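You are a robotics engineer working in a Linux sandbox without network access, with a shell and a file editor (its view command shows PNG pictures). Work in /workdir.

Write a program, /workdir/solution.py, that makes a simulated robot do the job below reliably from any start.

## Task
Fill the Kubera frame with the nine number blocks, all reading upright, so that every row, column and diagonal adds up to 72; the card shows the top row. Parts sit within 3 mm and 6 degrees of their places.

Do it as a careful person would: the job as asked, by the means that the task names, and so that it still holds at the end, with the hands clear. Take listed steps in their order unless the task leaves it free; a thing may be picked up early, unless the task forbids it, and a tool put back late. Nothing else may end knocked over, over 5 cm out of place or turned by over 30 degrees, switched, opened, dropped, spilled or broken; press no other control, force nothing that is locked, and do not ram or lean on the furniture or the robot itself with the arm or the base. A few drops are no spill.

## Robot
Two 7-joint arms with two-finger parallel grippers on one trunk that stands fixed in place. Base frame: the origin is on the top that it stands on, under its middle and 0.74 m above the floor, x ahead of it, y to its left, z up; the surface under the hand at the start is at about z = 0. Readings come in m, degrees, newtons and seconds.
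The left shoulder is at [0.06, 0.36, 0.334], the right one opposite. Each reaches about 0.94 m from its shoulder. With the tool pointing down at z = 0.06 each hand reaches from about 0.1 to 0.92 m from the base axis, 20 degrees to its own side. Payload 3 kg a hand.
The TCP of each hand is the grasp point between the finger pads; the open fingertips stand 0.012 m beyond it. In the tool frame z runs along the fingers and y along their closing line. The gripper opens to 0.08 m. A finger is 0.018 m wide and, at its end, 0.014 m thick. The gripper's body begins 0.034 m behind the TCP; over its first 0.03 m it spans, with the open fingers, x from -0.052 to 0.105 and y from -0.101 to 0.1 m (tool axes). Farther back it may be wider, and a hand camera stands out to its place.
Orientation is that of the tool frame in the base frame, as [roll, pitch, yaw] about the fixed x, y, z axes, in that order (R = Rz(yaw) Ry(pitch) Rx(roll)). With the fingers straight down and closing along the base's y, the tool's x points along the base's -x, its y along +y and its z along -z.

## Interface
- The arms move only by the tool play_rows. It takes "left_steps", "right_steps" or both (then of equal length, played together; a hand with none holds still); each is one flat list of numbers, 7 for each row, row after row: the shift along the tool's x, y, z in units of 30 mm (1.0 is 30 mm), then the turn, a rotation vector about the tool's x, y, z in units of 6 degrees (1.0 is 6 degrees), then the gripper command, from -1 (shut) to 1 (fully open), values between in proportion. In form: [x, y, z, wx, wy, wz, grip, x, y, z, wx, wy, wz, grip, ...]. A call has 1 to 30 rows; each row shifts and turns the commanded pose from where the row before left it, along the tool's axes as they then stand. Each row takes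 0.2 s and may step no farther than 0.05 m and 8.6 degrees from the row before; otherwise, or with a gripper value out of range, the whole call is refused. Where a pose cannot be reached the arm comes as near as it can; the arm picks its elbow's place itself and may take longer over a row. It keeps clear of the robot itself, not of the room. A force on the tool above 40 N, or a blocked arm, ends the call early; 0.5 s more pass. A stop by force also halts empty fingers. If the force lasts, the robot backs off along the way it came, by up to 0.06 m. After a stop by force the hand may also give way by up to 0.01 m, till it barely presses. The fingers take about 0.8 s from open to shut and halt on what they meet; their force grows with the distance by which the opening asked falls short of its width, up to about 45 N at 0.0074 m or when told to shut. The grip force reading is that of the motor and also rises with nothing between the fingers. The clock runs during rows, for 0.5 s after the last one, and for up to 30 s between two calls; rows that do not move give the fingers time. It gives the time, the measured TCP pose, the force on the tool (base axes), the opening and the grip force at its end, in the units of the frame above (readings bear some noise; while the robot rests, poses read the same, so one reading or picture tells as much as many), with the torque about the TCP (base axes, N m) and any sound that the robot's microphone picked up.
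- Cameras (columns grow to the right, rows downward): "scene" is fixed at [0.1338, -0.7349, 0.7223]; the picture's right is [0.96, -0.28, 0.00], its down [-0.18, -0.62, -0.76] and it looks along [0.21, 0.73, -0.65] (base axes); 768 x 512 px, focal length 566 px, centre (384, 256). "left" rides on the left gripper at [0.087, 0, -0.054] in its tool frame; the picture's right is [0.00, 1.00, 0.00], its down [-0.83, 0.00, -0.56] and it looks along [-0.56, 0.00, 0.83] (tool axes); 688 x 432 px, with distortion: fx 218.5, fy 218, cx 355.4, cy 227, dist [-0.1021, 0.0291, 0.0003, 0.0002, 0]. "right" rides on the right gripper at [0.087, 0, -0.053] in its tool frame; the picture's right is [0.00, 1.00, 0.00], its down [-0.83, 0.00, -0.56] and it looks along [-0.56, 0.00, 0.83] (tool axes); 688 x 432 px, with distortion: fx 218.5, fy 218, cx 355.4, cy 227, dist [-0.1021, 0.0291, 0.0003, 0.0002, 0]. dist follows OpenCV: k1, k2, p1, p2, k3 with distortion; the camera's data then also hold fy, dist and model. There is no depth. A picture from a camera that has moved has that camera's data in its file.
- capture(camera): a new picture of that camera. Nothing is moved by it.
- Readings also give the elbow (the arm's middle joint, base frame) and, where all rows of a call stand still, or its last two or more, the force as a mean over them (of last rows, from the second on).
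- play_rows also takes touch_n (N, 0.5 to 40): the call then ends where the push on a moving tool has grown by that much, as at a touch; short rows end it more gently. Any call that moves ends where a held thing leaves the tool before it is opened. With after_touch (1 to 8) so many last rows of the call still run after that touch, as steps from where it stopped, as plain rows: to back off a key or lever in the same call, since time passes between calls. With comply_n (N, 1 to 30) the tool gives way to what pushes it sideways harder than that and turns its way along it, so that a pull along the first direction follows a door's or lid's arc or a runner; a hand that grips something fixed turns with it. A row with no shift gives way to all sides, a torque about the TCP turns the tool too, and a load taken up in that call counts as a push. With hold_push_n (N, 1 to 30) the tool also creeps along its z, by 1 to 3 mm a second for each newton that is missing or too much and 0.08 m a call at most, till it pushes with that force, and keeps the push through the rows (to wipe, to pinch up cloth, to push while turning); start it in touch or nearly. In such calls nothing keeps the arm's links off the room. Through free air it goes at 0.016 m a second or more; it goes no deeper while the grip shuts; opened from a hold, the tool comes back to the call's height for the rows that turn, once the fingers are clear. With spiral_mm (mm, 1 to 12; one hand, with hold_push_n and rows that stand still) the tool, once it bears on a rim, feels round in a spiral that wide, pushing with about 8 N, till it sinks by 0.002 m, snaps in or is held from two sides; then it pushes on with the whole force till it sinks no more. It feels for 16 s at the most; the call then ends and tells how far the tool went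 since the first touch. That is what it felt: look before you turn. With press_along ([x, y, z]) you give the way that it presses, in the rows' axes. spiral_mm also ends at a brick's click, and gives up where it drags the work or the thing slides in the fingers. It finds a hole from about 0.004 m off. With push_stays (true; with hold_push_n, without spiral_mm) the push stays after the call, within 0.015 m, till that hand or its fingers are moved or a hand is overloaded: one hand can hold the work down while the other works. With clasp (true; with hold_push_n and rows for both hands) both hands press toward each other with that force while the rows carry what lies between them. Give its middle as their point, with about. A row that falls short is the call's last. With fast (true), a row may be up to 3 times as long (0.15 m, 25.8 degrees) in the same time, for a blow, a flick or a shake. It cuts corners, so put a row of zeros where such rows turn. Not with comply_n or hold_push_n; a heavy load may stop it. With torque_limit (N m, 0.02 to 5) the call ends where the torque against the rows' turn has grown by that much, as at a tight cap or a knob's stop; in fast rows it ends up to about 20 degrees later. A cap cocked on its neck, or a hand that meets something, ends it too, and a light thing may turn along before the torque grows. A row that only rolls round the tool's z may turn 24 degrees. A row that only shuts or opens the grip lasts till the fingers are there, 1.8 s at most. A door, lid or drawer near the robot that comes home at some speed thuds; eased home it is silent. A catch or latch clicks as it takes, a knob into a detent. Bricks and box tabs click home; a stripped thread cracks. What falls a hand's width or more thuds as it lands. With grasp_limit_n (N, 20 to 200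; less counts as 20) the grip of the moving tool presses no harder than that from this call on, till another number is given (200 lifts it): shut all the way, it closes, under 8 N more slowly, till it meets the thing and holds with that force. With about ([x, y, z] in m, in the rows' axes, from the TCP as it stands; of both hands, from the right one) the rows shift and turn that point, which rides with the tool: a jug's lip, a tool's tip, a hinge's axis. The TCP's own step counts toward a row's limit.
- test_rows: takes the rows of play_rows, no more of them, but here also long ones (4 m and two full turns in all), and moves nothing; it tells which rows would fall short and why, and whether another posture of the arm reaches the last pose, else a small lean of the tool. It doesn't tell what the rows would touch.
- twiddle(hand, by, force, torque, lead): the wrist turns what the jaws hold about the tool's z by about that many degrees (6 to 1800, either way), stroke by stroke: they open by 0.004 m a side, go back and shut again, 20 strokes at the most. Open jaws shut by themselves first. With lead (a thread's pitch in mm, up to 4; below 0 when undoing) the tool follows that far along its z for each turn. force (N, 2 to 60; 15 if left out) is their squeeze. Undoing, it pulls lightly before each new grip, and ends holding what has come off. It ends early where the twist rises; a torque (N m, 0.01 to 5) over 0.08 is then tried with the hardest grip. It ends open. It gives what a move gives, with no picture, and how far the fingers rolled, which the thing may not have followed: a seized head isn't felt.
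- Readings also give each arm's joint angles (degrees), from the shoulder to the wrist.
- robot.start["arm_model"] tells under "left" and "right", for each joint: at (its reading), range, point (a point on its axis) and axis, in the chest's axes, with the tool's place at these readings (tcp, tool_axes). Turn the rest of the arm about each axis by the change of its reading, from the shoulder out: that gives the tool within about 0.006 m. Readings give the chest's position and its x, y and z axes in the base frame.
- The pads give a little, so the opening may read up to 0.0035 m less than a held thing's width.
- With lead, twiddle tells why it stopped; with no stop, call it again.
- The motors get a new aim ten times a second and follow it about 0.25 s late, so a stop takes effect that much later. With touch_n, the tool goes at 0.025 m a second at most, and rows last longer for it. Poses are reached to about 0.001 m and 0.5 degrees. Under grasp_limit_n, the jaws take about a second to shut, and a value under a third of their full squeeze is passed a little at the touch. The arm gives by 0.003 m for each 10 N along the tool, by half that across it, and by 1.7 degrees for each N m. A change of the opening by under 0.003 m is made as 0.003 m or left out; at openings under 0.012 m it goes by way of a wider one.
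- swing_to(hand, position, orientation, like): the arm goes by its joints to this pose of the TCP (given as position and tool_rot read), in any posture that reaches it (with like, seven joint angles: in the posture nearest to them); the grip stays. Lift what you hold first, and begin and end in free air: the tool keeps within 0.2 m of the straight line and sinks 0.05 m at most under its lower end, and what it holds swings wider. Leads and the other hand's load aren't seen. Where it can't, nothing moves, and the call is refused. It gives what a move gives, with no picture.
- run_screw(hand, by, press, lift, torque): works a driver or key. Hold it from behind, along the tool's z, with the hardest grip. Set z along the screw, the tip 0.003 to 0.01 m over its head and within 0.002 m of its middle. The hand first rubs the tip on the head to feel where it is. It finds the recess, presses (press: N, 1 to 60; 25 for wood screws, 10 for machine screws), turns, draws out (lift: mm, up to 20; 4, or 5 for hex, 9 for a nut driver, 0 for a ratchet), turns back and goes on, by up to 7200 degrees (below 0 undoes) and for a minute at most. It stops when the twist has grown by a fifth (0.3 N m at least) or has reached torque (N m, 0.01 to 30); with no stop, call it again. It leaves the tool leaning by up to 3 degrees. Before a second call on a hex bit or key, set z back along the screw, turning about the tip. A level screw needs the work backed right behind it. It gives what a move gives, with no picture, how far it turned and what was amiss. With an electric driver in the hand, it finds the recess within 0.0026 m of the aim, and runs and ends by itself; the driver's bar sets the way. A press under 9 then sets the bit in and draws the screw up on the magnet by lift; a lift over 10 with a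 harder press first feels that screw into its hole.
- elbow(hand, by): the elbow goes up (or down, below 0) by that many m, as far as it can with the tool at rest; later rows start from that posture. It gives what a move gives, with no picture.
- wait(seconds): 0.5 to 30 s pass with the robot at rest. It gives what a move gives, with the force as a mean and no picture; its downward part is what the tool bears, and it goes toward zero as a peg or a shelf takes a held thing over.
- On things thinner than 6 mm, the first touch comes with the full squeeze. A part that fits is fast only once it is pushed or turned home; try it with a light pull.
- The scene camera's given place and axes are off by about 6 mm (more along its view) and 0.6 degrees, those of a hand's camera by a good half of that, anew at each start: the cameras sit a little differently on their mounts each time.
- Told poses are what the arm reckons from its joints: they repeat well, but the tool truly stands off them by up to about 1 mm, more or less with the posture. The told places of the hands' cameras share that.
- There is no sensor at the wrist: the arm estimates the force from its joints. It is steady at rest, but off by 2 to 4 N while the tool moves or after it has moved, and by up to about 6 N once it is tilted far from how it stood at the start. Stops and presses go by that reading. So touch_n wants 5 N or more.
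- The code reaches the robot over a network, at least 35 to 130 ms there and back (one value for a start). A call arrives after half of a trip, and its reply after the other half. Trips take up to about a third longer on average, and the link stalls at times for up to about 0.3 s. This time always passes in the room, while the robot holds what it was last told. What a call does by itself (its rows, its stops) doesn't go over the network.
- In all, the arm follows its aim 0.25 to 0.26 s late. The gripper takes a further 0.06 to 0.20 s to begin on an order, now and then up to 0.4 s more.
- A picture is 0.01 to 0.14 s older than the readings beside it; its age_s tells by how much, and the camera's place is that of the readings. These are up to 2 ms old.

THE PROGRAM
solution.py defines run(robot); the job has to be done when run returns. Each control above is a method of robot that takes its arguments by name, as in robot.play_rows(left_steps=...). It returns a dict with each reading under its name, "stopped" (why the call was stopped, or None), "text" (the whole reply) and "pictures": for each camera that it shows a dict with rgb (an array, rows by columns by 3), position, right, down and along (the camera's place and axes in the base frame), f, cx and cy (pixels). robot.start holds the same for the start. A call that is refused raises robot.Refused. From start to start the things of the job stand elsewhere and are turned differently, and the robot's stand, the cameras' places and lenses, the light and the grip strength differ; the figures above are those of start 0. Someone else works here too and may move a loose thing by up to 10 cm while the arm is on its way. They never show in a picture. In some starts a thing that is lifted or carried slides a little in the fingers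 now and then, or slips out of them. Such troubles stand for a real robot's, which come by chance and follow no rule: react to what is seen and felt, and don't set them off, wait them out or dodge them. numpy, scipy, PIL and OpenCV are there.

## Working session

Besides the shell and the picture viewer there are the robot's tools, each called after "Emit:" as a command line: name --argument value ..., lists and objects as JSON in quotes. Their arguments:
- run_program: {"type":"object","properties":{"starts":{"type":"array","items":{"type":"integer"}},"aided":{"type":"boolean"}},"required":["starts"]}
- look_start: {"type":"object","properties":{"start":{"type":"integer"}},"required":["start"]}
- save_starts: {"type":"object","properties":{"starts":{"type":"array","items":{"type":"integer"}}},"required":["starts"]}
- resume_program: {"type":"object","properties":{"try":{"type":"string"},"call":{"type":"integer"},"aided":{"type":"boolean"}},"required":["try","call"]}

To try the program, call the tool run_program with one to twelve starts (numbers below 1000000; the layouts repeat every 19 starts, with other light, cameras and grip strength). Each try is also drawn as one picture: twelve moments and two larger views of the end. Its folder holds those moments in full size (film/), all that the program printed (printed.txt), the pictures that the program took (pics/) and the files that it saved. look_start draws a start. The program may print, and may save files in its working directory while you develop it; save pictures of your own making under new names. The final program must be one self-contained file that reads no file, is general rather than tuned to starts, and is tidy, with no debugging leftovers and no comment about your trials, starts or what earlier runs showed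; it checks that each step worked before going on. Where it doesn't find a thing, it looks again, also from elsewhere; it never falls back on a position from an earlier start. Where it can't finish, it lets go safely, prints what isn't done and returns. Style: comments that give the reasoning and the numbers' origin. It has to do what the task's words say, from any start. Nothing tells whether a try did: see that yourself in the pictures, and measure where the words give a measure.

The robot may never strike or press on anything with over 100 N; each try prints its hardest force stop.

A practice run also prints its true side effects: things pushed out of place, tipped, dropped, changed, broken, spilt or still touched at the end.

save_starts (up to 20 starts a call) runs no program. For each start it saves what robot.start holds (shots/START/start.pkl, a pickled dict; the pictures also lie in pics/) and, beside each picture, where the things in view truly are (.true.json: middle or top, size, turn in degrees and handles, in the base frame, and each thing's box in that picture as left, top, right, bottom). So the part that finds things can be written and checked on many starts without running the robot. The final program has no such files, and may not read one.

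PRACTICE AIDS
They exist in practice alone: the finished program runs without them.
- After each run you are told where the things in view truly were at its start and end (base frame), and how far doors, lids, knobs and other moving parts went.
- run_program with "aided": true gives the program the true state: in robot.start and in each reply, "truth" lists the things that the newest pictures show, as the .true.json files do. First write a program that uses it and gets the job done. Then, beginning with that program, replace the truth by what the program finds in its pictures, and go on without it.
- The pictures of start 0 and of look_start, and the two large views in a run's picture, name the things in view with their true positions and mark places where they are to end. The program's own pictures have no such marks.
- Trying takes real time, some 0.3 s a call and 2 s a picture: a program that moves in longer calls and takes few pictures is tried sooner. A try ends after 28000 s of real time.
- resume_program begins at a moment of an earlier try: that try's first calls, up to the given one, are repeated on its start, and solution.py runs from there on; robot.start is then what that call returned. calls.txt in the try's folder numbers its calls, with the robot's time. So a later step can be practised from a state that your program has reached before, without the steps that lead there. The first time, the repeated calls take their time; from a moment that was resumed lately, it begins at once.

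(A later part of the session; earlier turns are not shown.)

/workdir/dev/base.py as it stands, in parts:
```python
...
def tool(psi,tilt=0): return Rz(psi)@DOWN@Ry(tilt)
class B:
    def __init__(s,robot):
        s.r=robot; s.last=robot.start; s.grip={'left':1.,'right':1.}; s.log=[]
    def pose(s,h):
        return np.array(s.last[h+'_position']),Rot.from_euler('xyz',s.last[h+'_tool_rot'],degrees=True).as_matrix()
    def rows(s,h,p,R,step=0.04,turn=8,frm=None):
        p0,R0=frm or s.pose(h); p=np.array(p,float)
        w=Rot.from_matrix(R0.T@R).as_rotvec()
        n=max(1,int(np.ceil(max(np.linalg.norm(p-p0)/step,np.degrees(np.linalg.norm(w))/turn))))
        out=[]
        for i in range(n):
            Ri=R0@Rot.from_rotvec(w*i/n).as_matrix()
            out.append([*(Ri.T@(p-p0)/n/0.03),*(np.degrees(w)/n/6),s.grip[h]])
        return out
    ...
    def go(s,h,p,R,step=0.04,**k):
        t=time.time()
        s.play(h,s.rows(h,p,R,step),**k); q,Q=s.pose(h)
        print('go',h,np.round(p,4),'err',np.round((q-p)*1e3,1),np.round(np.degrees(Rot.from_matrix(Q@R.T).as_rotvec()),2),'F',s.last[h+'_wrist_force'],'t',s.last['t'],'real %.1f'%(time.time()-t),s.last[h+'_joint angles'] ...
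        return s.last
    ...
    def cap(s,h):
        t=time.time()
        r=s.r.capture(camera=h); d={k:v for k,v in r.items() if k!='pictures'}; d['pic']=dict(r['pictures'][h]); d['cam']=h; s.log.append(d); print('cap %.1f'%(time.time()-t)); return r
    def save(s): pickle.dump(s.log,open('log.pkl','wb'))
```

View /workdir/pics/a.png

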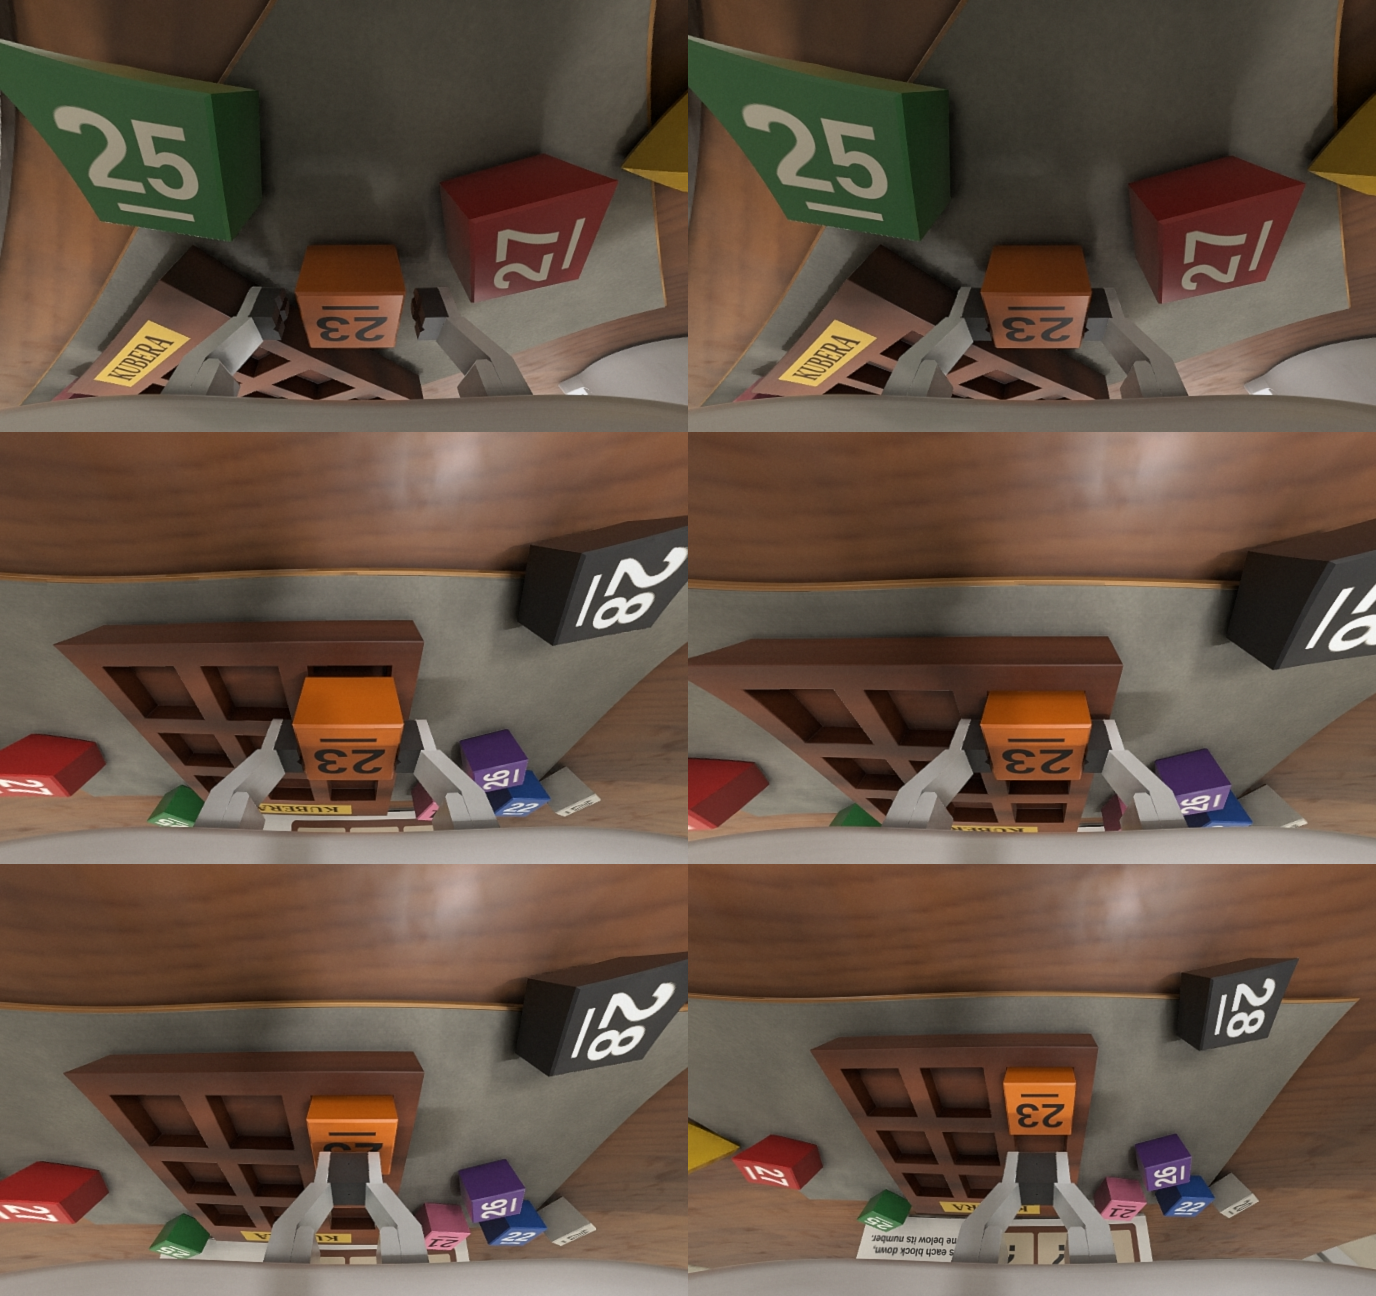

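```bash
cd /workdir; python3 - <<'E'
s=open('dev/base.py').read()
s=s.replace("s.log=[]\n","s.log=[]; s.cmd={h:s.pose(h) for h in s.grip}\n")
s=s.replace("p0,R0=frm or s.pose(h)","p0,R0=frm or s.cmd[h]")
s=s.replace("q,Q=s.pose(h)\n","q,Q=s.pose(h); s.cmd[h]=(q,Q) if s.last['stopped'] else (np.array(p,float),R)\n")
s=s.replace("d['cam']=h;","d['cam']=h; d['tool']=s.pose(h); d['cmd']=s.cmd[h];").replace("print('cap %.1f'%(time.time()-t)); ","")
open('dev/base.py','w').write(s)
E
cat dev/base.py > solution.py; cat >> solution.py <<'E'
def run(robot):
    b=B(robot); h='right'
    b.go('left',[0.35,0.55,0.45],tool(0))
    b.go(h,[0.40,-0.085,0.33],tool(0)); b.cap(h)
    b.go(h,[0.42,-0.085,0.25],tool(0,-15)); b.cap(h)
    b.go(h,[0.42,0.0,0.22],tool(0,-15)); b.cap(h)
    for p,psi,tilt in [([0.40,-0.085,0.25],0,34),([0.39,-0.085,0.12],0,34),([0.33,-0.085,0.12],0,0),([0.335,-0.085,0.12],90,0),([0.335,-0.045,0.12],90,30),([0.335,-0.085,0.12],180,0),([0.335,-0.085,0.15],60,0),([0.335,-0.085,0.12],-60,0)]:
        b.go(h,p,tool(psi,tilt)); b.cap(h)
    print('small')
    for d in [[0,0,0],[0,0,0],[0,0,-2],[0,0,-4],[.3,0,-4],[.6,0,-4],[.9,0,-4],[.9,.3,-4],[.9,.6,-4],[0,0,-4],[0,0,-10],[0,0,-16],[0,0,0]]:
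        b.go(h,np.array([0.33,-0.085,0.085])+np.array(d)*1e-3,tool(0)); b.cap(h)
    print('blocks')
    for x,y in [(0.359,-0.294),(0.339,-0.371),(0.371,-0.223),(0.457,-0.229),(0.419,0.06),(0.354,0.09),(0.417,0.137),(0.429,0.206),(0.206,0.083)]:
        for psi,tilt,off in ([(0,25,0.045),(0,30,0.065),(40,25,0.05)] if x<0.38 else [(90,25,0.045),(130,30,0.06),(170,25,0.05)] if y>0 else [(90,15,0.03),(110,20,0.05),(130,10,0.03)]):
            b.go(h,[x+off*np.cos(np.radians(psi)),y+off*np.sin(np.radians(psi)),0.068],tool(psi,tilt)); b.cap(h)
        if x>.38: b.go(h,[0.38,y,0.1],tool(90))
    b.save()
E
```

```text
(no output)
```

Emit:
run_program --starts '[0,19,38]' --aided true

```text
start 0: the program ran to its end; ended at 100 s after 107 calls; force stops 0; side effects: none; picture: runs/006_start0/film.png
truly, at the start (base frame, m): kubera frame middle [0.335, -0.085, 0.021], turned -90.0 degrees; red number block middle [0.359, -0.294, 0.024], turned -24.0 degrees; white number block middle [0.429, 0.206, 0.02], turned 47.0 degrees; green number block middle [0.457, -0.229, 0.024], turned -143.0 degrees; blue number block middle [0.417, 0.137, 0.024], turned 82.0 degrees; yellow number block middle [0.339, -0.371, 0.021], turned 30.0 degrees; purple number block middle [0.354, 0.09, 0.024], turned -160.0 degrees; orange number block middle [0.371, -0.223, 0.024], turned 48.0 degrees; black number block middle [0.206, 0.083, 0.024], turned 13.0 degrees; pink number block middle [0.419, 0.06, 0.024], turned -102.0 degrees; number square card middle [0.605, -0.083, 0.133], turned -88.0 degrees; grey felt board middle [0.335, -0.085, 0.005], turned -90.0 degrees
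truly, at the end (base frame, m): kubera frame middle [0.335, -0.085, 0.021], turned -90.0 degrees; red number block middle [0.359, -0.294, 0.024], turned -24.0 degrees; white number block middle [0.429, 0.206, 0.02], turned 47.0 degrees; green number block middle [0.457, -0.229, 0.024], turned -143.0 degrees; blue number block middle [0.417, 0.137, 0.024], turned 82.0 degrees; yellow number block middle [0.339, -0.371, 0.021], turned 30.0 degrees; purple number block middle [0.354, 0.09, 0.024], turned -160.0 degrees; orange number block middle [0.371, -0.223, 0.024], turned 48.0 degrees; black number block middle [0.206, 0.083, 0.024], turned 13.0 degrees; pink number block middle [0.419, 0.06, 0.024], turned -102.0 degrees; grey felt board middle [0.335, -0.085, 0.005], turned -90.0 degrees; number square card middle [0.605, -0.083, 0.133], turned -88.0 degrees
 -0.13  0.3 ] F [0.9, 0.7, 0.1] t 66.4 real 1.7 [27.3, 41.2, 38.7, 110.4, -59.3, 66.7, -28.9]
go right [0.3698 0.0687 0.068 ] err [-0.7  0.4  1.6] [-0.11 -0.08  0.26] F [0.5, 1.2, 0.6] t 68.3 real 1.6 [15.1, 31.8, 41.7, 129.3, -78.6, 43.0, -51.7]
go right [0.38 0.06 0.1 ] err [-0.5  0.1  1. ] [ 0.1 -0.  -0.1] F [-0.1, -0.3, -0.8] t 71.2 real 2.6 [2.5, 29.7, 47.9, 129.6, -38.8, 35.8, -10.5]
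go right [0.399 0.09  0.068] err [-0.5  0.6  1. ] [-0.09 -0.    0.04] F [-0.1, -0.1, -0.1] t 74.2 real 3.2 [14.2, 41.2, 36.2, 110.2, -6.5, 52.9, 51.4]
go right [0.419 0.09  0.068] err [-0.8 -0.2  1.6] [ 0.09 -0.1   0.35] F [0.2, 0.7, 0.4] t 75.2 real 1.0 [13.1, 45.2, 36.3, 103.5, -4.8, 60.0, 48.3]
go right [0.3923 0.1221 0.068 ] err [-0.8  0.3  1.5] [0.2  0.04 0.22] F [1.5, -0.4, -0.1] t 77.1 real 1.7 [21.9, 48.7, 37.8, 95.9, -22.4, 70.0, 27.7]
go right [0.417 0.182 0.068] err [-0.3  0.5  1.8] [ 0.   -0.18  0.28] F [0.6, -1.3, 0.0] t 79.2 real 2.0 [34.8, 57.0, 36.0, 78.0, -41.5, 81.1, -10.0]
go right [0.3784 0.183  0.068 ] err [-1.3  0.2  2.1] [-0.12 -0.33  0.4 ] F [0.7, -0.3, -1.9] t 81.1 real 1.6 [35.8, 50.6, 38.2, 93.3, -58.8, 74.6, -31.2]
go right [0.3678 0.1457 0.068 ] err [-1.5  0.3  1.8] [ 0.25 -0.15  0.23] F [1.5, 0.3, -1.2] t 83.0 real 1.7 [22.2, 40.5, 42.5, 116.4, -75.7, 50.3, -54.0]
go right [0.38  0.137 0.1  ] err [-0.4 -0.1  1.4] [ 0.3 -0.3  0.1] F [0.1, -0.3, -0.6] t 85.9 real 2.6 [11.7, 38.6, 46.6, 116.2, -41.9, 42.8, -5.6]
go right [0.429 0.251 0.068] err [-1.6  0.6  1.3] [0.1  0.09 0.46] F [0.6, 0.0, -1.3] t 87.7 real 1.8 [48.5, 72.7, 32.4, 44.2, -40.7, 93.3, -17.3]
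go right [0.3904 0.252  0.068 ] err [-0.8  0.5  1.8] [ 0.22 -0.26  0.4 ] F [0.3, -0.1, -0.6] t 89.6 real 1.5 [45.9, 60.3, 34.1, 72.1, -56.6, 80.3, -37.5]
go right [0.3798 0.2147 0.068 ] err [-1.5  0.1  1.8] [ 0.16 -0.13  0.18] F [0.3, 1.0, -0.9] t 91.7 real 1.8 [32.3, 47.1, 37.7, 101.7, -70.4, 53.9, -59.6]
go right [0.38  0.206 0.1  ] err [-1.   0.   1.5] [-0.  -0.2 -0.1] F [0.4, 0.0, -0.4] t 94.5 real 2.4 [22.6, 45.3, 42.8, 102.1, -40.2, 48.9, -5.3]
go right [0.251 0.083 0.068] err [ 0.1 -0.7  1. ] [ 0.27 -0.3   0.27] F [1.3, 1.7, 0.0] t 97.5 real 2.7 [14.9, 31.8, 44.0, 132.0, -1.5, 38.0, 58.0]
go right [0.271 0.083 0.068] err [-0.5 -0.3  1.4] [ 0.26 -0.4   0.45] F [0.9, 0.3, 0.2] t 98.4 real 0.8 [12.2, 35.2, 44.3, 127.5, 0.1, 43.9, 54.0]
go right [0.2443 0.1151 0.068 ] err [-0.6 -0.   1.3] [ 0.06 -0.21  0.44] F [0.5, -1.2, -0.1] t 100.3 real 1.6 [23.5, 39.7, 43.4, 116.8, -19.0, 58.0, 38.4]

start 19: the program ran to its end; ended at 101 s after 107 calls; force stops 0; side effects: none; picture: runs/006_start19/film.png
truly, at the start (base frame, m): kubera frame middle [0.335, -0.085, 0.021], turned -90.0 degrees; red number block middle [0.359, -0.294, 0.024], turned -24.0 degrees; white number block middle [0.429, 0.206, 0.02], turned 47.0 degrees; green number block middle [0.457, -0.229, 0.024], turned -143.0 degrees; blue number block middle [0.417, 0.137, 0.024], turned 82.0 degrees; yellow number block middle [0.339, -0.371, 0.021], turned 30.0 degrees; purple number block middle [0.354, 0.09, 0.024], turned -160.0 degrees; orange number block middle [0.371, -0.223, 0.024], turned 48.0 degrees; black number block middle [0.206, 0.083, 0.024], turned 13.0 degrees; pink number block middle [0.419, 0.06, 0.024], turned -102.0 degrees; number square card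 middle [0.605, -0.083, 0.133], turned -88.0 degrees; grey felt board middle [0.335, -0.085, 0.005], turned -90.0 degrees
truly, at the end (base frame, m): kubera frame middle [0.335, -0.085, 0.021], turned -90.0 degrees; red number block middle [0.359, -0.294, 0.024], turned -24.0 degrees; white number block middle [0.429, 0.206, 0.02], turned 47.0 degrees; green number block middle [0.457, -0.229, 0.024], turned -143.0 degrees; blue number block middle [0.417, 0.137, 0.024], turned 82.0 degrees; yellow number block middle [0.339, -0.371, 0.021], turned 30.0 degrees; purple number block middle [0.354, 0.09, 0.024], turned -160.0 degrees; orange number block middle [0.371, -0.223, 0.024], turned 48.0 degrees; black number block middle [0.206, 0.083, 0.024], turned 13.0 degrees; pink number block middle [0.419, 0.06, 0.024], turned -102.0 degrees; grey felt board middle [0.335, -0.085, 0.005], turned -90.0 degrees; number square card middle [0.605, -0.083, 0.133], turned -88.0 degrees
73.6, -45.0, 134.4, 115.0, 5.2, 44.6, -67.9]
go right [0.3698 0.0687 0.068 ] err [-1.5  0.1  0.7] [-0.18  0.03  0.22] F [-2.7, -1.3, -0.4] t 68.2 real 1.7 [-75.3, -33.4, 135.8, 136.2, -7.8, 12.6, -95.9]
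go right [0.38 0.06 0.1 ] err [-1.1 -0.4  0.9] [ 0.2 -0.1 -0.1] F [0.2, -0.3, -0.5] t 71.0 real 2.7 [-86.1, -25.3, 141.0, 130.7, 30.0, 32.5, -58.1]
go right [0.399 0.09  0.068] err [-1.1  0.3  0.9] [-0.09  0.1   0.14] F [1.7, -1.6, -0.5] t 74.0 real 3.0 [-93.5, -44.6, 137.2, 106.8, 51.0, 69.6, 15.9]
go right [0.419 0.09  0.068] err [-2.1  0.3  0.8] [-0.09 -0.    0.45] F [1.8, -0.9, -0.4] t 74.8 real 0.8 [-99.2, -48.0, 138.6, 100.0, 51.0, 77.0, 15.1]
go right [0.3923 0.1221 0.068 ] err [-1.  -0.3  1.5] [0.27 0.1  0.27] F [0.3, -2.9, 0.6] t 76.7 real 1.8 [-94.2, -49.0, 141.5, 95.0, 34.4, 74.5, -7.2]
go right [0.417 0.182 0.068] err [-1.   0.2  1.5] [-0.1 -0.   0.3] F [0.4, -2.5, -0.3] t 78.8 real 2.0 [-91.6, -58.4, 140.8, 79.5, 20.5, 74.0, -41.7]
go right [0.3784 0.183  0.068 ] err [-1.3 -0.2  1.5] [ 0.13 -0.    0.35] F [0.1, -2.2, 0.7] t 80.6 real 1.5 [-79.7, -51.3, 140.2, 97.4, 4.8, 54.3, -65.1]
go right [0.3678 0.1457 0.068 ] err [-1.3  0.1  1.3] [ 0.13 -0.33  0.48] F [-1.1, -1.5, 0.0] t 82.5 real 1.6 [-80.1, -38.0, 142.7, 122.6, -8.5, 20.7, -92.7]
go right [0.38  0.137 0.1  ] err [-1.  -0.1  1.2] [ 0.  -0.2  0.3] F [-0.7, -1.6, -0.9] t 85.3 real 2.6 [-85.5, -33.9, 142.5, 117.0, 32.1, 39.3, -54.1]
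go right [0.429 0.251 0.068] err [-2.3  0.5  1.9] [ 0.3  -0.27  0.43] F [0.8, -2.2, -0.2] t 87.6 real 2.0 [-101.4, -72.7, 143.6, 47.0, 21.8, 88.4, -36.4]
go right [0.3904 0.252  0.068 ] err [-1.   0.1  1.8] [ 0.17 -0.2   0.35] F [-0.1, -2.0, 1.3] t 90.2 real 2.3 [-84.4, -62.7, 139.9, 75.2, 9.8, 65.4, -66.3]
go right [0.3798 0.2147 0.068 ] err [-2.1 -0.6  1.1] [ 0.04 -0.31  0.44] F [-1.7, -1.4, 0.6] t 92.2 real 1.7 [-80.4, -46.9, 143.0, 107.2, 2.1, 28.8, -99.0]
go right [0.38  0.206 0.1  ] err [-1.2  0.   1.6] [ 0.1 -0.  -0.1] F [-1.9, -1.3, -0.5] t 95.0 real 2.4 [-85.3, -42.8, 142.1, 102.7, 35.0, 46.8, -50.5]
go right [0.251 0.083 0.068] err [-0.6 -0.7  1.1] [ 0.27 -0.2  -0.03] F [2.2, -1.3, 0.5] t 98.0 real 3.1 [-72.6, -33.1, 133.7, 127.7, 56.7, 58.4, 19.6]
go right [0.271 0.083 0.068] err [-1.  -0.8  0.8] [ 0.35 -0.2   0.3 ] F [1.1, -0.4, -0.8] t 98.9 real 0.8 [-78.3, -36.0, 134.7, 123.2, 56.9, 65.7, 16.9]
go right [0.2443 0.1151 0.068 ] err [-0.1 -0.7  1.3] [ 0.26 -0.17  0.66] F [1.1, -1.9, -0.1] t 100.8 real 1.4 [-73.4, -39.3, 137.0, 115.2, 39.6, 66.2, -2.0]

start 38: the program ran to its end; ended at 98 s after 107 calls; force stops 0; side effects: none; picture: runs/006_start38/film.png
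truly, at the start (base frame, m): kubera frame middle [0.335, -0.085, 0.021], turned -90.0 degrees; red number block middle [0.359, -0.294, 0.024], turned -24.0 degrees; white number block middle [0.429, 0.206, 0.02], turned 47.0 degrees; green number block middle [0.457, -0.229, 0.024], turned -143.0 degrees; blue number block middle [0.417, 0.137, 0.024], turned 82.0 degrees; yellow number block middle [0.339, -0.371, 0.021], turned 30.0 degrees; purple number block middle [0.354, 0.09, 0.024], turned -160.0 degrees; orange number block middle [0.371, -0.223, 0.024], turned 48.0 degrees; pink number block middle [0.419, 0.06, 0.024], turned -102.0 degrees; number square card middle [0.605, -0.083, 0.133], turned -88.0 degrees; grey felt board middle [0.335, -0.085, 0.005], turned -90.0 degrees
truly, at the end (base frame, m): kubera frame middle [0.335, -0.085, 0.021], turned -90.0 degrees; red number block middle [0.359, -0.294, 0.024], turned -24.0 degrees; white number block middle [0.429, 0.206, 0.02], turned 47.0 degrees; green number block middle [0.457, -0.229, 0.024], turned -143.0 degrees; blue number block middle [0.417, 0.137, 0.024], turned 82.0 degrees; yellow number block middle [0.339, -0.371, 0.021], turned 30.0 degrees; purple number block middle [0.354, 0.09, 0.024], turned -160.0 degrees; orange number block middle [0.371, -0.223, 0.024], turned 48.0 degrees; black number block middle [0.206, 0.083, 0.024], turned 13.0 degrees; pink number block middle [0.419, 0.06, 0.024], turned -102.0 degrees; grey felt board middle [0.335, -0.085, 0.005], turned -90.0 degrees; number square card middle [0.605, -0.083, 0.133], turned -88.0 degrees
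.5 real 1.7 [-73.9, -44.9, 134.7, 114.7, 5.1, 44.9, -67.8]
go right [0.3698 0.0687 0.068 ] err [-1.   0.7  1.2] [ 0.16 -0.13  0.48] F [0.0, 0.8, 0.9] t 66.3 real 1.6 [-75.3, -33.4, 135.8, 136.4, -8.3, 12.0, -95.6]
go right [0.38 0.06 0.1 ] err [-0.6  0.6  1.4] [ 0.2 -0.  -0.1] F [1.3, -0.1, 0.1] t 69.2 real 2.6 [-86.3, -25.3, 141.1, 130.5, 30.1, 32.7, -58.2]
go right [0.399 0.09  0.068] err [-1.2  1.6  1.4] [-0.18 -0.1  -0.02] F [0.1, -0.6, -1.1] t 72.2 real 3.0 [-94.5, -43.8, 138.5, 106.8, 50.0, 68.7, 16.8]
go right [0.419 0.09  0.068] err [-1.5  1.2  1.5] [-0.09 -0.1   0.25] F [-0.4, -0.6, -1.3] t 73.2 real 0.8 [-100.1, -47.3, 139.9, 99.9, 50.1, 76.4, 15.7]
go right [0.3923 0.1221 0.068 ] err [-0.9  0.8  1.7] [ 0.06 -0.08  0.2 ] F [-0.3, -0.2, -0.4] t 75.0 real 1.7 [-94.0, -49.2, 141.2, 94.8, 34.5, 74.7, -6.9]
go right [0.417 0.182 0.068] err [-1.2  0.8  1.8] [ 0.   -0.09  0.14] F [-0.1, 1.2, -1.5] t 77.1 real 2.1 [-91.7, -58.2, 141.0, 79.6, 20.3, 73.8, -41.4]
go right [0.3784 0.183  0.068 ] err [-0.7  0.6  2.7] [0.21 0.06 0.25] F [1.1, 1.5, 0.1] t 79.0 real 1.8 [-79.9, -51.2, 140.3, 97.2, 4.8, 54.5, -65.1]
go right [0.3678 0.1457 0.068 ] err [-1.3  0.5  2.8] [ 0.23 -0.24  0.43] F [0.5, 0.7, 1.0] t 80.9 real 1.8 [-80.0, -37.8, 142.7, 122.6, -8.3, 20.9, -92.8]
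go right [0.38  0.137 0.1  ] err [-1.3  0.6  1.7] [0.2 0.2 0. ] F [-0.5, -0.2, 0.4] t 83.7 real 2.6 [-86.3, -33.6, 143.3, 117.0, 31.9, 39.4, -53.8]
go right [0.429 0.251 0.068] err [-1.9  0.6  2.1] [-0.   -0.18 -0.02] F [-0.5, 1.8, -0.5] t 85.2 real 1.5 [-101.5, -73.7, 142.5, 45.4, 23.0, 89.6, -36.2]
go right [0.3904 0.252  0.068 ] err [-1.3  0.7  2.4] [-0.15 -0.13  0.4 ] F [-0.1, 1.6, 0.6] t 87.1 real 1.6 [-81.8, -65.2, 135.3, 74.4, 14.9, 66.8, -68.8]
go right [0.3798 0.2147 0.068 ] err [-2.   1.   2.5] [ 0.36 -0.06  0.27] F [1.1, -0.1, 0.8] t 89.0 real 1.9 [-77.6, -48.5, 140.1, 106.9, 8.0, 29.2, -102.9]
go right [0.38  0.206 0.1  ] err [-0.9  0.4  2. ] [0.1 0.  0.2] F [-0.1, -0.4, 0.3] t 91.9 real 2.6 [-82.6, -44.4, 138.8, 102.2, 38.3, 48.2, -52.5]
go right [0.251 0.083 0.068] err [-1.1  0.1  1.6] [0.36 0.   0.13] F [0.1, -0.7, -1.1] t 94.8 real 2.6 [-69.8, -35.0, 130.7, 127.3, 58.8, 60.5, 18.4]
go right [0.271 0.083 0.068] err [-1.1  0.5  2. ] [ 0.09 -0.2   0.15] F [-1.1, 0.3, -1.0] t 95.7 real 0.7 [-75.7, -37.6, 131.7, 122.8, 58.5, 67.6, 16.4]
go right [0.2443 0.1151 0.068 ] err [-1.   0.4  2. ] [-0.   -0.13  0.34] F [0.1, 0.0, 0.1] t 97.5 real 1.5 [-70.9, -41.1, 134.1, 114.7, 41.8, 67.9, -2.8]
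```

```bash
cd /workdir; sed "s/real [0-9.]* //; s/go right //; s/F \[[^]]*\] t [0-9.]*//" runs/006_start19/printed.txt | head -34 | cut -c1-170;  sed "s/real [0-9.]* //; s/go right //; s/F \[.*//" runs/006_start0/printed.txt | sed -n '2,34p' | cut -c1-170
```

```text
go left [0.35 0.55 0.45] err [-0.4 -0.7  0. ] [-0.1 -0.3 -0. ]  [-13.6, -40.6, -14.5, 137.2, -9.3, 82.3, -23.5]
[ 0.4   -0.085  0.33 ] err [-0.2 -0.6 -0.4] [-0. -0.  0.]  [22.5, -19.6, 15.5, 139.2, 5.9, 59.9, 34.2]
[ 0.42  -0.085  0.25 ] err [ 0.4 -0.1  0.1] [-0.29  0.1  -0.18]  [17.4, -14.9, 22.2, 151.0, -7.8, 31.7, 45.9]
[0.42 0.   0.22] err [-0.6 -0.2 -0.2] [-0.29  0.   -0.08]  [16.4, -0.7, 30.1, 140.6, -20.7, 31.5, 63.5]
[ 0.4   -0.085  0.25 ] err [0.  0.2 0.3] [0.08 0.   0.14]  [10.6, 4.5, 21.2, 124.7, 15.9, 81.0, 25.3]
[ 0.39  -0.085  0.12 ] err [-0.1 -0.8 -0.3] [-0.   0.1  0.1]  [12.4, 17.8, 20.6, 130.2, 13.5, 62.8, 24.2]
[ 0.33  -0.085  0.12 ] err [-0.2  0.2  0.1] [-0.1  0.2  0.1]  [20.3, -1.2, 25.6, 158.9, 1.5, 22.4, 44.3]
[ 0.335 -0.085  0.12 ] err [-0.4 -0.1 -0.7] [-0.2  0.2  0.2]  [21.7, -0.6, 23.5, 158.2, 0.5, 22.6, -45.5]
[ 0.335 -0.045  0.12 ] err [ 0.7 -0.7 -0.2] [-0.   -0.09 -0.15]  [29.6, 14.5, 25.1, 134.7, -26.1, 60.8, -15.8]
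[ 0.335 -0.085  0.12 ] err [-0.3 -0.2 -0.5] [ 0.2 -0.1 -0.1]  [18.3, -0.7, 26.9, 158.5, 1.1, 21.9, -135.7]
[ 0.335 -0.085  0.15 ] err [-0.5 -0.5  0.3] [ 0.17 -0.1  -0.4 ]  [13.6, -7.6, 33.1, 158.3, 8.9, 28.1, -21.0]
[ 0.335 -0.085  0.12 ] err [-0.3 -0.5  0.4] [-0.12 -0.19 -0.1 ]  [3.4, -1.1, 42.0, 158.5, 1.5, 22.3, 104.2]
small
[ 0.33  -0.085  0.085] err [-0.6 -0.7  0. ] [-0.2 -0.   0.2]  [-2.2, 8.7, 42.9, 157.9, -21.2, 16.9, 60.6]
[ 0.33  -0.085  0.085] err [-0.5 -0.7  0.2] [-0.1 -0.1 -0.1]  [-2.2, 8.6, 42.9, 157.9, -21.0, 16.9, 60.7]
[ 0.33  -0.085  0.083] err [-0.6 -0.7 -0.1] [-0.1  0.  -0.1]  [-1.6, 9.2, 42.0, 157.7, -22.3, 16.7, 61.6]
[ 0.33  -0.085  0.081] err [-0.5 -0.5 -0.2] [-0.1 -0.1 -0. ]  [-1.0, 9.6, 41.2, 157.6, -23.5, 16.4, 62.5]
[ 0.3303 -0.085   0.081 ] err [-0.2 -0.2 -0.2] [-0.1  0.  -0.1]  [-0.9, 9.8, 41.1, 157.4, -23.5, 16.5, 62.5]
[ 0.3306 -0.085   0.081 ] err [-0.4 -0.2 -0.2] [-0.1 -0.1 -0.1]  [-0.9, 9.7, 41.1, 157.5, -23.5, 16.5, 62.5]
[ 0.3309 -0.085   0.081 ] err [-0.7 -0.2 -0.2] [-0.1 -0.1 -0.1]  [-0.9, 9.7, 41.1, 157.5, -23.5, 16.5, 62.5]
[ 0.3309 -0.0847  0.081 ] err [-0.7 -0.5 -0.2] [-0.1 -0.1 -0.1]  [-0.9, 9.7, 41.1, 157.5, -23.5, 16.5, 62.5]
[ 0.3309 -0.0844  0.081 ] err [-0.1 -0.1 -0.3] [-0.1 -0.1 -0.1]  [-0.8, 9.9, 41.0, 157.3, -23.7, 16.6, 62.7]
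[ 0.33  -0.085  0.081] err [ 0.3 -0.6  0. ] [-0.1 -0.1 -0.1]  [-1.0, 9.7, 41.1, 157.5, -23.5, 16.5, 62.4]
[ 0.33  -0.085  0.075] err [-0.4 -0.3 -0.3] [-0.1 -0.1 -0.1]  [0.9, 11.2, 38.5, 157.1, -26.9, 15.8, 65.0]
[ 0.33  -0.085  0.069] err [-0.2 -0.3 -0.3] [-0.1  0.  -0.1]  [2.6, 12.5, 36.1, 156.6, -29.7, 15.2, 67.1]
[ 0.33  -0.085  0.085] err [-0.1 -0.3 -0.1] [-0.1  0.  -0.1]  [-2.0, 8.7, 42.7, 157.8, -21.1, 16.9, 60.7]
blocks
[ 0.404 -0.294  0.068] err [0.  0.3 0. ] [-0.09 -0.1   0.04]  [-31.6, 15.9, 38.4, 147.6, -9.3, 45.1, 15.9]
[ 0.424 -0.294  0.068] err [-0.6  0.5  0.8] [ 0.  -0.1 -0. ]  [-30.1, 20.9, 36.6, 140.3, -10.4, 53.2, 16.4]
[ 0.3973 -0.2619  0.068 ] err [ 0.1 -0.1  0.4] [-0.12  0.29 -0.14]  [-23.9, 16.5, 40.4, 147.1, -27.1, 48.0, 0.8]
[ 0.384 -0.371  0.068] err [ 0.3 -0.3  0.3] [0.36 0.1  0.03]  [-36.1, 11.5, 32.2, 152.0, -10.3, 43.9, 5.8]
[ 0.404 -0.371  0.068] err [ 0.2 -1.1 -0.2] [0.09 0.2  0.15]  [-37.0, 17.4, 33.2, 144.4, -13.5, 52.4, 8.6]
[ 0.3773 -0.3389  0.068 ] err [-0.   0.2  0.5] [-0.07 -0.19  0.18]  [-31.5, 10.0, 37.5, 154.9, -29.8, 42.6, -6.9]
[ 0.416 -0.223  0.068] err [-0.4 -0.4  0.8] [ 0.   0.2 -0. ]  [-25.6, 20.7, 41.1, 142.5, -8.9, 46.7, 24.1]
[ 0.4   -0.085  0.33 ] err [-0.3 -0.2 -0.2] [ 0.  -0.2 -0. ] 
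[ 0.42  -0.085  0.25 ] err [-0.1 -0.4 -0.4] [ 0.1   0.3  -0.17] 
[0.42 0.   0.22] err [-0.1  0.2  0.3] [ 0.   0.2 -0.3] 
[ 0.4   -0.085  0.25 ] err [0.6 0.1 0.1] [ 0.17 -0.2   0.19] 
[ 0.39  -0.085  0.12 ] err [0.1 0.6 0. ] [ 0.08 -0.1   0.24] 
[ 0.33  -0.085  0.12 ] err [ 0.3 -0.4 -0.1] [ 0.2 -0.3  0.1] 
[ 0.335 -0.085  0.12 ] err [0.1 0.3 0. ] [ 0.  -0.3  0.4] 
[ 0.335 -0.045  0.12 ] err [ 0.4 -0.1  0.5] [-0.2  -0.26  0.25] 
[ 0.335 -0.085  0.12 ] err [ 0.4 -0.2 -0.6] [ 0.1 -0.1  0.3] 
[ 0.335 -0.085  0.15 ] err [ 0.2 -0.3 -0.1] [-0.24 -0.21 -0.3 ] 
[ 0.335 -0.085  0.12 ] err [0.7 0.2 0.9] [-0.07 -0.27 -0.1 ] 
small
[ 0.33  -0.085  0.085] err [ 0.   0.1 -0.4] [-0.   0.1  0.3] 
[ 0.33  -0.085  0.085] err [ 0.1  0.1 -0.2] [0.1 0.1 0.1] 
[ 0.33  -0.085  0.083] err [ 0.1 -0.2 -0.2] [-0.   0.1  0.1] 
[ 0.33  -0.085  0.081] err [ 0.1 -0.3 -0.5] [-0.   0.1 -0. ] 
[ 0.3303 -0.085   0.081 ] err [ 1.  -0.3 -0.4] [0.1 0.1 0.1] 
[ 0.3306 -0.085   0.081 ] err [ 0.6 -0.3 -0.4] [-0.   0.1  0.1] 
[ 0.3309 -0.085   0.081 ] err [ 0.3 -0.3 -0.4] [-0.   0.1  0.1] 
[ 0.3309 -0.0847  0.081 ] err [ 0.6  0.5 -0.3] [-0.   0.1  0.1] 
[ 0.3309 -0.0844  0.081 ] err [ 0.7  0.1 -0.3] [-0.   0.1  0.1] 
[ 0.33  -0.085  0.081] err [ 1.1 -0.6 -0.3] [0.1 0.1 0.1] 
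[ 0.33  -0.085  0.075] err [ 0.6  0.1 -0.2] [-0.   0.1 -0. ] 
[ 0.33  -0.085  0.069] err [0.6 0.2 0.3] [0.1 0.1 0.1] 
[ 0.33  -0.085  0.085] err [ 0.6 -0.1  0. ] [0.1 0.1 0.1] 
blocks
[ 0.404 -0.294  0.068] err [0.9 1.3 0. ] [-0.09  0.1  -0.06] 
[ 0.424 -0.294  0.068] err [ 0.5  0.2 -0.1] [-0.   0.1 -0. ] 
[ 0.3973 -0.2619  0.068 ] err [0.3 0.3 0.2] [-0.07 -0.06 -0.06] 
[ 0.384 -0.371  0.068] err [ 0.5 -0.5  0.2] [ 0.18 -0.2   0.02] 
[ 0.404 -0.371  0.068] err [0.4 0.1 0.3] [-0.09  0.1   0.15] 
[ 0.3773 -0.3389  0.068 ] err [0.5 0.2 0.2] [ 0.06 -0.08  0.1 ] 
[ 0.416 -0.223  0.068] err [0.  0.4 0.4] [-0.18  0.2  -0.12] 
```

```bash
cd /workdir; cat > dev/cal0.py <<'E'
import pickle,numpy as np,cv2,sys
from scipy.spatial.transform import Rotation as Rot
from scipy.optimize import least_squares
def pose(R=np.eye(3),p=(0,0,0)):
    T=np.eye(4);T[:3,:3]=R;T[:3,3]=p;return T
def ex(x): return pose(Rot.from_rotvec(x[3:6]).as_matrix(),x[:3])
def ap(T,P): return P@T[:3,:3].T+T[:3,3]
def told(pic): return pose(Rot.from_matrix(np.column_stack([pic['right'],pic['down'],pic['along']])).as_matrix(),pic['position'])
def proj(pic,C,P,k=np.zeros(4)):
    q=(P-C[:3,3])@C[:3,:3]
    x=q[...,0]/q[...,2];y=q[...,1]/q[...,2]; k1,k2,p1,p2,k3=pic['dist']; r=x*x+y*y; d=1+(k1+k[3])*r+k2*r*r
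    return np.stack([pic['f']*(1+k[0])*(x*d+2*p1*x*y+p2*(r+2*x*x))+pic['cx']+k[1]*200,pic['fy']*(1+k[0])*(y*d+p1*(r+2*y*y)+2*p2*x*y)+pic['cy']+k[2]*200],-1)
def rect(cx,cy,w,h,kind,step=.005):
    out=[]
    for n,half,l in [((1,0),w/2,h),((-1,0),w/2,h),((0,1),h/2,w),((0,-1),h/2,w)]:
        n=np.array(n);t=np.array([-n[1],n[0]])
        for s in np.linspace(-l/2+.004,l/2-.004,int(l/step)): out.append([*(np.array([cx,cy])+n*half+t*s),0,*n,0,*t,0,kind])
    return out
M=np.array(sum([rect(i*.057,j*.057-.012,.042,.042,0) for i in(-1,0,1) for j in(-1,0,1)],[])+rect(0,0,.184,.208,1)+rect(0,.0868,.110,.022,2))
def edges(pic,C,F,reach,k):
    P=ap(F,M[:,:3]);N=M[:,3:6]@F[:3,:3].T;Tn=M[:,6:9]@F[:3,:3].T
    uv=proj(pic,C,P,k);t=proj(pic,C,P+1e-4*Tn,k)-uv;t/=np.linalg.norm(t,axis=1)[:,None];n=t[:,::-1]*[1,-1]
    n*=np.sign(((proj(pic,C,P+1e-4*N,k)-uv)*n).sum(1))[:,None]
    o=np.arange(-reach-1,reach+1.01,.25); im=pic['rgb'].astype('f4')
    S=sum(cv2.remap(im,(uv[:,None]+o[None,:,None]*n[:,None]+a*t[:,None]).astype('f4'),None,cv2.INTER_CUBIC) for a in(-2,-1,0,1,2))/5
    from scipy.ndimage import gaussian_filter1d as g1
    G=g1(S,2.5,axis=1,order=1,mode='nearest')*4; g=np.linalg.norm(G,axis=2)
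    g[M[:,9]==0]*=(G[M[:,9]==0].sum(2)>0); g[M[:,9]==2]*=(G[M[:,9]==2].sum(2)<0)
    pk=(g[:,1:-1]>g[:,:-2])&(g[:,1:-1]>=g[:,2:])
    sc=pk*np.sqrt(g[:,1:-1])*np.exp(-.5*(o[1:-1]/reach)**2); i=sc.argmax(1)+1; r=np.arange(len(i))
    a,b,c=g[r,i-1],g[r,i],g[r,i+1]; off=o[i]+.125*(a-c)/(a-2*b+c-1e-9)
    wall=((proj(pic,C,P-[0,0,.012],k)-uv)*n).sum(1)*np.where(M[:,9]==0,-1,2)
    ok=(sc.max(1)>0)&(b>5)&(uv[:,0]>5)&(uv[:,0]<683)&(uv[:,1]>5)&((uv[:,1]<278)|((abs(uv[:,0]-352)<72)&(uv[:,1]<385)))&~((wall>-.5)&(wall<3)&(M[:,9]<2))
    return np.where(ok)[0],(uv+off[:,None]*n)[ok],n[ok],wall[ok]
def calib(L,idx,intr=True,verbose=True):
    pics=[L[i]['pic'] for i in idx]; x=np.zeros(6+3+4+4+6*len(pics)); F0=pose(Rot.from_euler('z',-90,degrees=True).as_matrix(),[.335,-.085,.033])
    def un(x): return [told(p)@ex(x[:6])@ex(x[17+6*j:23+6*j]) for j,p in enumerate(pics)],F0@ex(np.r_[x[6:8],0,0,0,x[8]])
    for reach in (7,4,2,1.5):
        Cs,F=un(x); E=[edges(p,C,F,reach,x[9:13]) for p,C in zip(pics,Cs)]
        def res(x,sep=False):
            Cs,F=un(x); Mx=M[:,:3]+M[:,3:6]*x[13:16][M[:,9].astype(int)][:,None]; Mx[M[:,9]==2,1]+=x[16]
            r=[((proj(p,C,ap(F,Mx[e[0]]),x[9:13])-e[1])*e[2]).sum(1) for p,C,e in zip(pics,Cs,E)]
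            if sep: return r
            return np.concatenate(r+[x[9:13]*(1 if intr else 1e5),x[17:]/np.tile([.0005]*3+[.0015]*3,len(pics))*.3])
        x=least_squares(res,x,loss='soft_l1',f_scale=.4,x_scale=1e-3,max_nfev=12).x
    if verbose:
        np.set_printoptions(precision=2,suppress=True,linewidth=200)
        print('mount',x[:3]*1e3,np.degrees(x[3:6]),'frame',x[6:8]*1e3,np.degrees(x[8:9]),'intr',x[9:13]*[100,200,200,100],'grow',x[13:17]*1e3)
        for j,(r,e) in enumerate(zip(res(x,True),E)):
            k=M[e[0],9]; print(idx[j],len(r),'mad %.2f'%np.median(abs(r)),x[17+6*j:20+6*j]*1e3,np.degrees(x[20+6*j:23+6*j]),np.array([np.median(r[(k==a)&((e[3]>0)==b)]) if ((k==a)&((e[3]>0)==b)).any() else 0 for a in(0,1) for b in(0,1)]))
    return x
if __name__=='__main__':
    X={}
    for s in (0,19,38):
        L=pickle.load(open(f'runs/006_start{s}/log.pkl','rb'))
        X[s]=calib(L,[0,2,3,4,5,6,7,8,10,12])
    pickle.dump(X,open('dev/cal0.pkl','wb'))
E
time python3 dev/cal0.py
```

```text
mount [ 2.97  2.28 -0.17] [ 0.18 -0.03  0.05] frame [ 0.16 -0.6 ] [-0.02] intr [ 0.2  -0.33 -0.83  0.07] grow [ 0.12 -0.04  0.1  -0.57]
0 301 mad 0.12 [-0.24  0.5  -0.26] [ 0.02  0.1  -0.03] [-0.11  0.   -0.    0.  ]
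2 220 mad 0.09 [0.02 0.32 0.03] [-0.01 -0.04  0.06] [0.07 0.07 0.01 0.  ]
3 271 mad 0.16 [-0.32  0.03 -0.6 ] [0.03 0.08 0.01] [-0.11  0.   -0.07  0.  ]
4 379 mad 0.12 [ 0.17 -0.24 -0.01] [-0.05 -0.01  0.  ] [-0.06 -0.05 -0.04  0.  ]
5 404 mad 0.14 [-0.15 -0.3   0.15] [-0.08  0.06  0.02] [ 0.05  0.07 -0.01  0.  ]
6 427 mad 0.14 [ 0.06 -0.09  0.16] [-0.03 -0.05 -0.03] [ 0.02 -0.03 -0.01  0.  ]
7 332 mad 0.12 [ 0.38 -0.08  0.33] [ 0.03 -0.1  -0.03] [ 0.07 -0.05  0.02  0.  ]
8 411 mad 0.14 [-0.41 -0.04 -0.06] [ 0.03  0.04 -0.04] [-0.05 -0.   -0.05  0.  ]
10 447 mad 0.12 [0.34 0.13 0.02] [ 0.07 -0.04  0.05] [0.09 0.06 0.03 0.  ]
12 386 mad 0.15 [ 0.13 -0.14  0.1 ] [-0.02 -0.02 -0.02] [0.02 0.02 0.   0.  ]
mount [ 1.42  1.76 -1.43] [ 0.12 -0.02 -0.07] frame [ 0.33 -0.65] [-0.06] intr [ 0.38 -0.45 -0.5  -0.01] grow [-0.02  0.07  0.31 -0.47]
0 296 mad 0.14 [ 0.11  0.48 -0.77] [ 0.06  0.06 -0.03] [-0.06  0.   -0.03  0.  ]
2 235 mad 0.12 [-0.17  0.16  0.01] [0.03 0.02 0.12] [0.   0.13 0.03 0.  ]
3 274 mad 0.29 [-0.4  -0.2  -0.58] [ 0.07  0.11 -0.03] [-0.09  0.   -0.03  0.  ]
4 372 mad 0.13 [ 0.38 -0.12 -0.05] [ 0.02 -0.06  0.02] [-0.21 -0.01 -0.04  0.  ]
5 397 mad 0.17 [-0.26 -0.02  0.17] [ 0.02  0.14 -0.  ] [0.07 0.1  0.06 0.  ]
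6 409 mad 0.17 [ 0.19 -0.21  0.07] [-0.29 -0.05  0.05] [-0.    0.07  0.01  0.  ]
7 304 mad 0.12 [ 0.06  0.27 -0.01] [-0.06  0.    0.  ] [0.17 0.05 0.03 0.  ]
8 393 mad 0.15 [-0.22 -0.15  0.21] [-0.22 -0.08 -0.13] [-0.05  0.04 -0.1   0.  ]
10 447 mad 0.17 [0.27 0.08 0.25] [ 0.13 -0.15 -0.03] [0.1  0.09 0.06 0.  ]
12 389 mad 0.19 [ 0.02 -0.21  0.35] [-0.    0.01  0.02] [0.01 0.03 0.07 0.  ]
mount [-1.18 -0.55 -0.02] [ 0.33 -0.23  0.07] frame [-0.45  0.05] [-0.03] intr [ 0.16 -0.83 -0.87  0.05] grow [ 0.03 -0.04  0.19 -0.53]
0 302 mad 0.14 [-0.02  0.15 -0.37] [-0.02 -0.   -0.  ] [-0.    0.   -0.01  0.  ]
2 232 mad 0.10 [-0.13 -0.06  0.39] [ 0.06 -0.03  0.03] [-0.01  0.14 -0.02  0.  ]
3 268 mad 0.19 [ 0.05  0.28 -0.46] [ 0.07 -0.   -0.02] [-0.12  0.   -0.02  0.  ]
4 378 mad 0.14 [ 0.05 -0.13 -0.09] [-0.01 -0.03  0.01] [-0.04 -0.13  0.05  0.  ]
5 389 mad 0.17 [-0.06 -0.03 -0.17] [-0.02 -0.03 -0.01] [-0.04  0.19  0.01  0.  ]
6 423 mad 0.15 [ 0.12 -0.28  0.17] [-0.08  0.09  0.08] [0.   0.03 0.03 0.  ]
7 318 mad 0.14 [ 0.2   0.18 -0.05] [0.03 0.04 0.01] [ 0.05 -0.01  0.03  0.  ]
8 402 mad 0.13 [-0.29 -0.26  0.42] [-0.18  0.11 -0.01] [ 0.01  0.06 -0.07  0.  ]
10 417 mad 0.15 [ 0.07  0.43 -0.09] [ 0.07 -0.08 -0.07] [0.12 0.05 0.05 0.  ]
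12 371 mad 0.18 [-0.02 -0.23  0.26] [ 0.   -0.03 -0.01] [-0.03  0.05 -0.04  0.  ]
real	0m9.784s
user	0m17.067s
sys	0m0.168s
```

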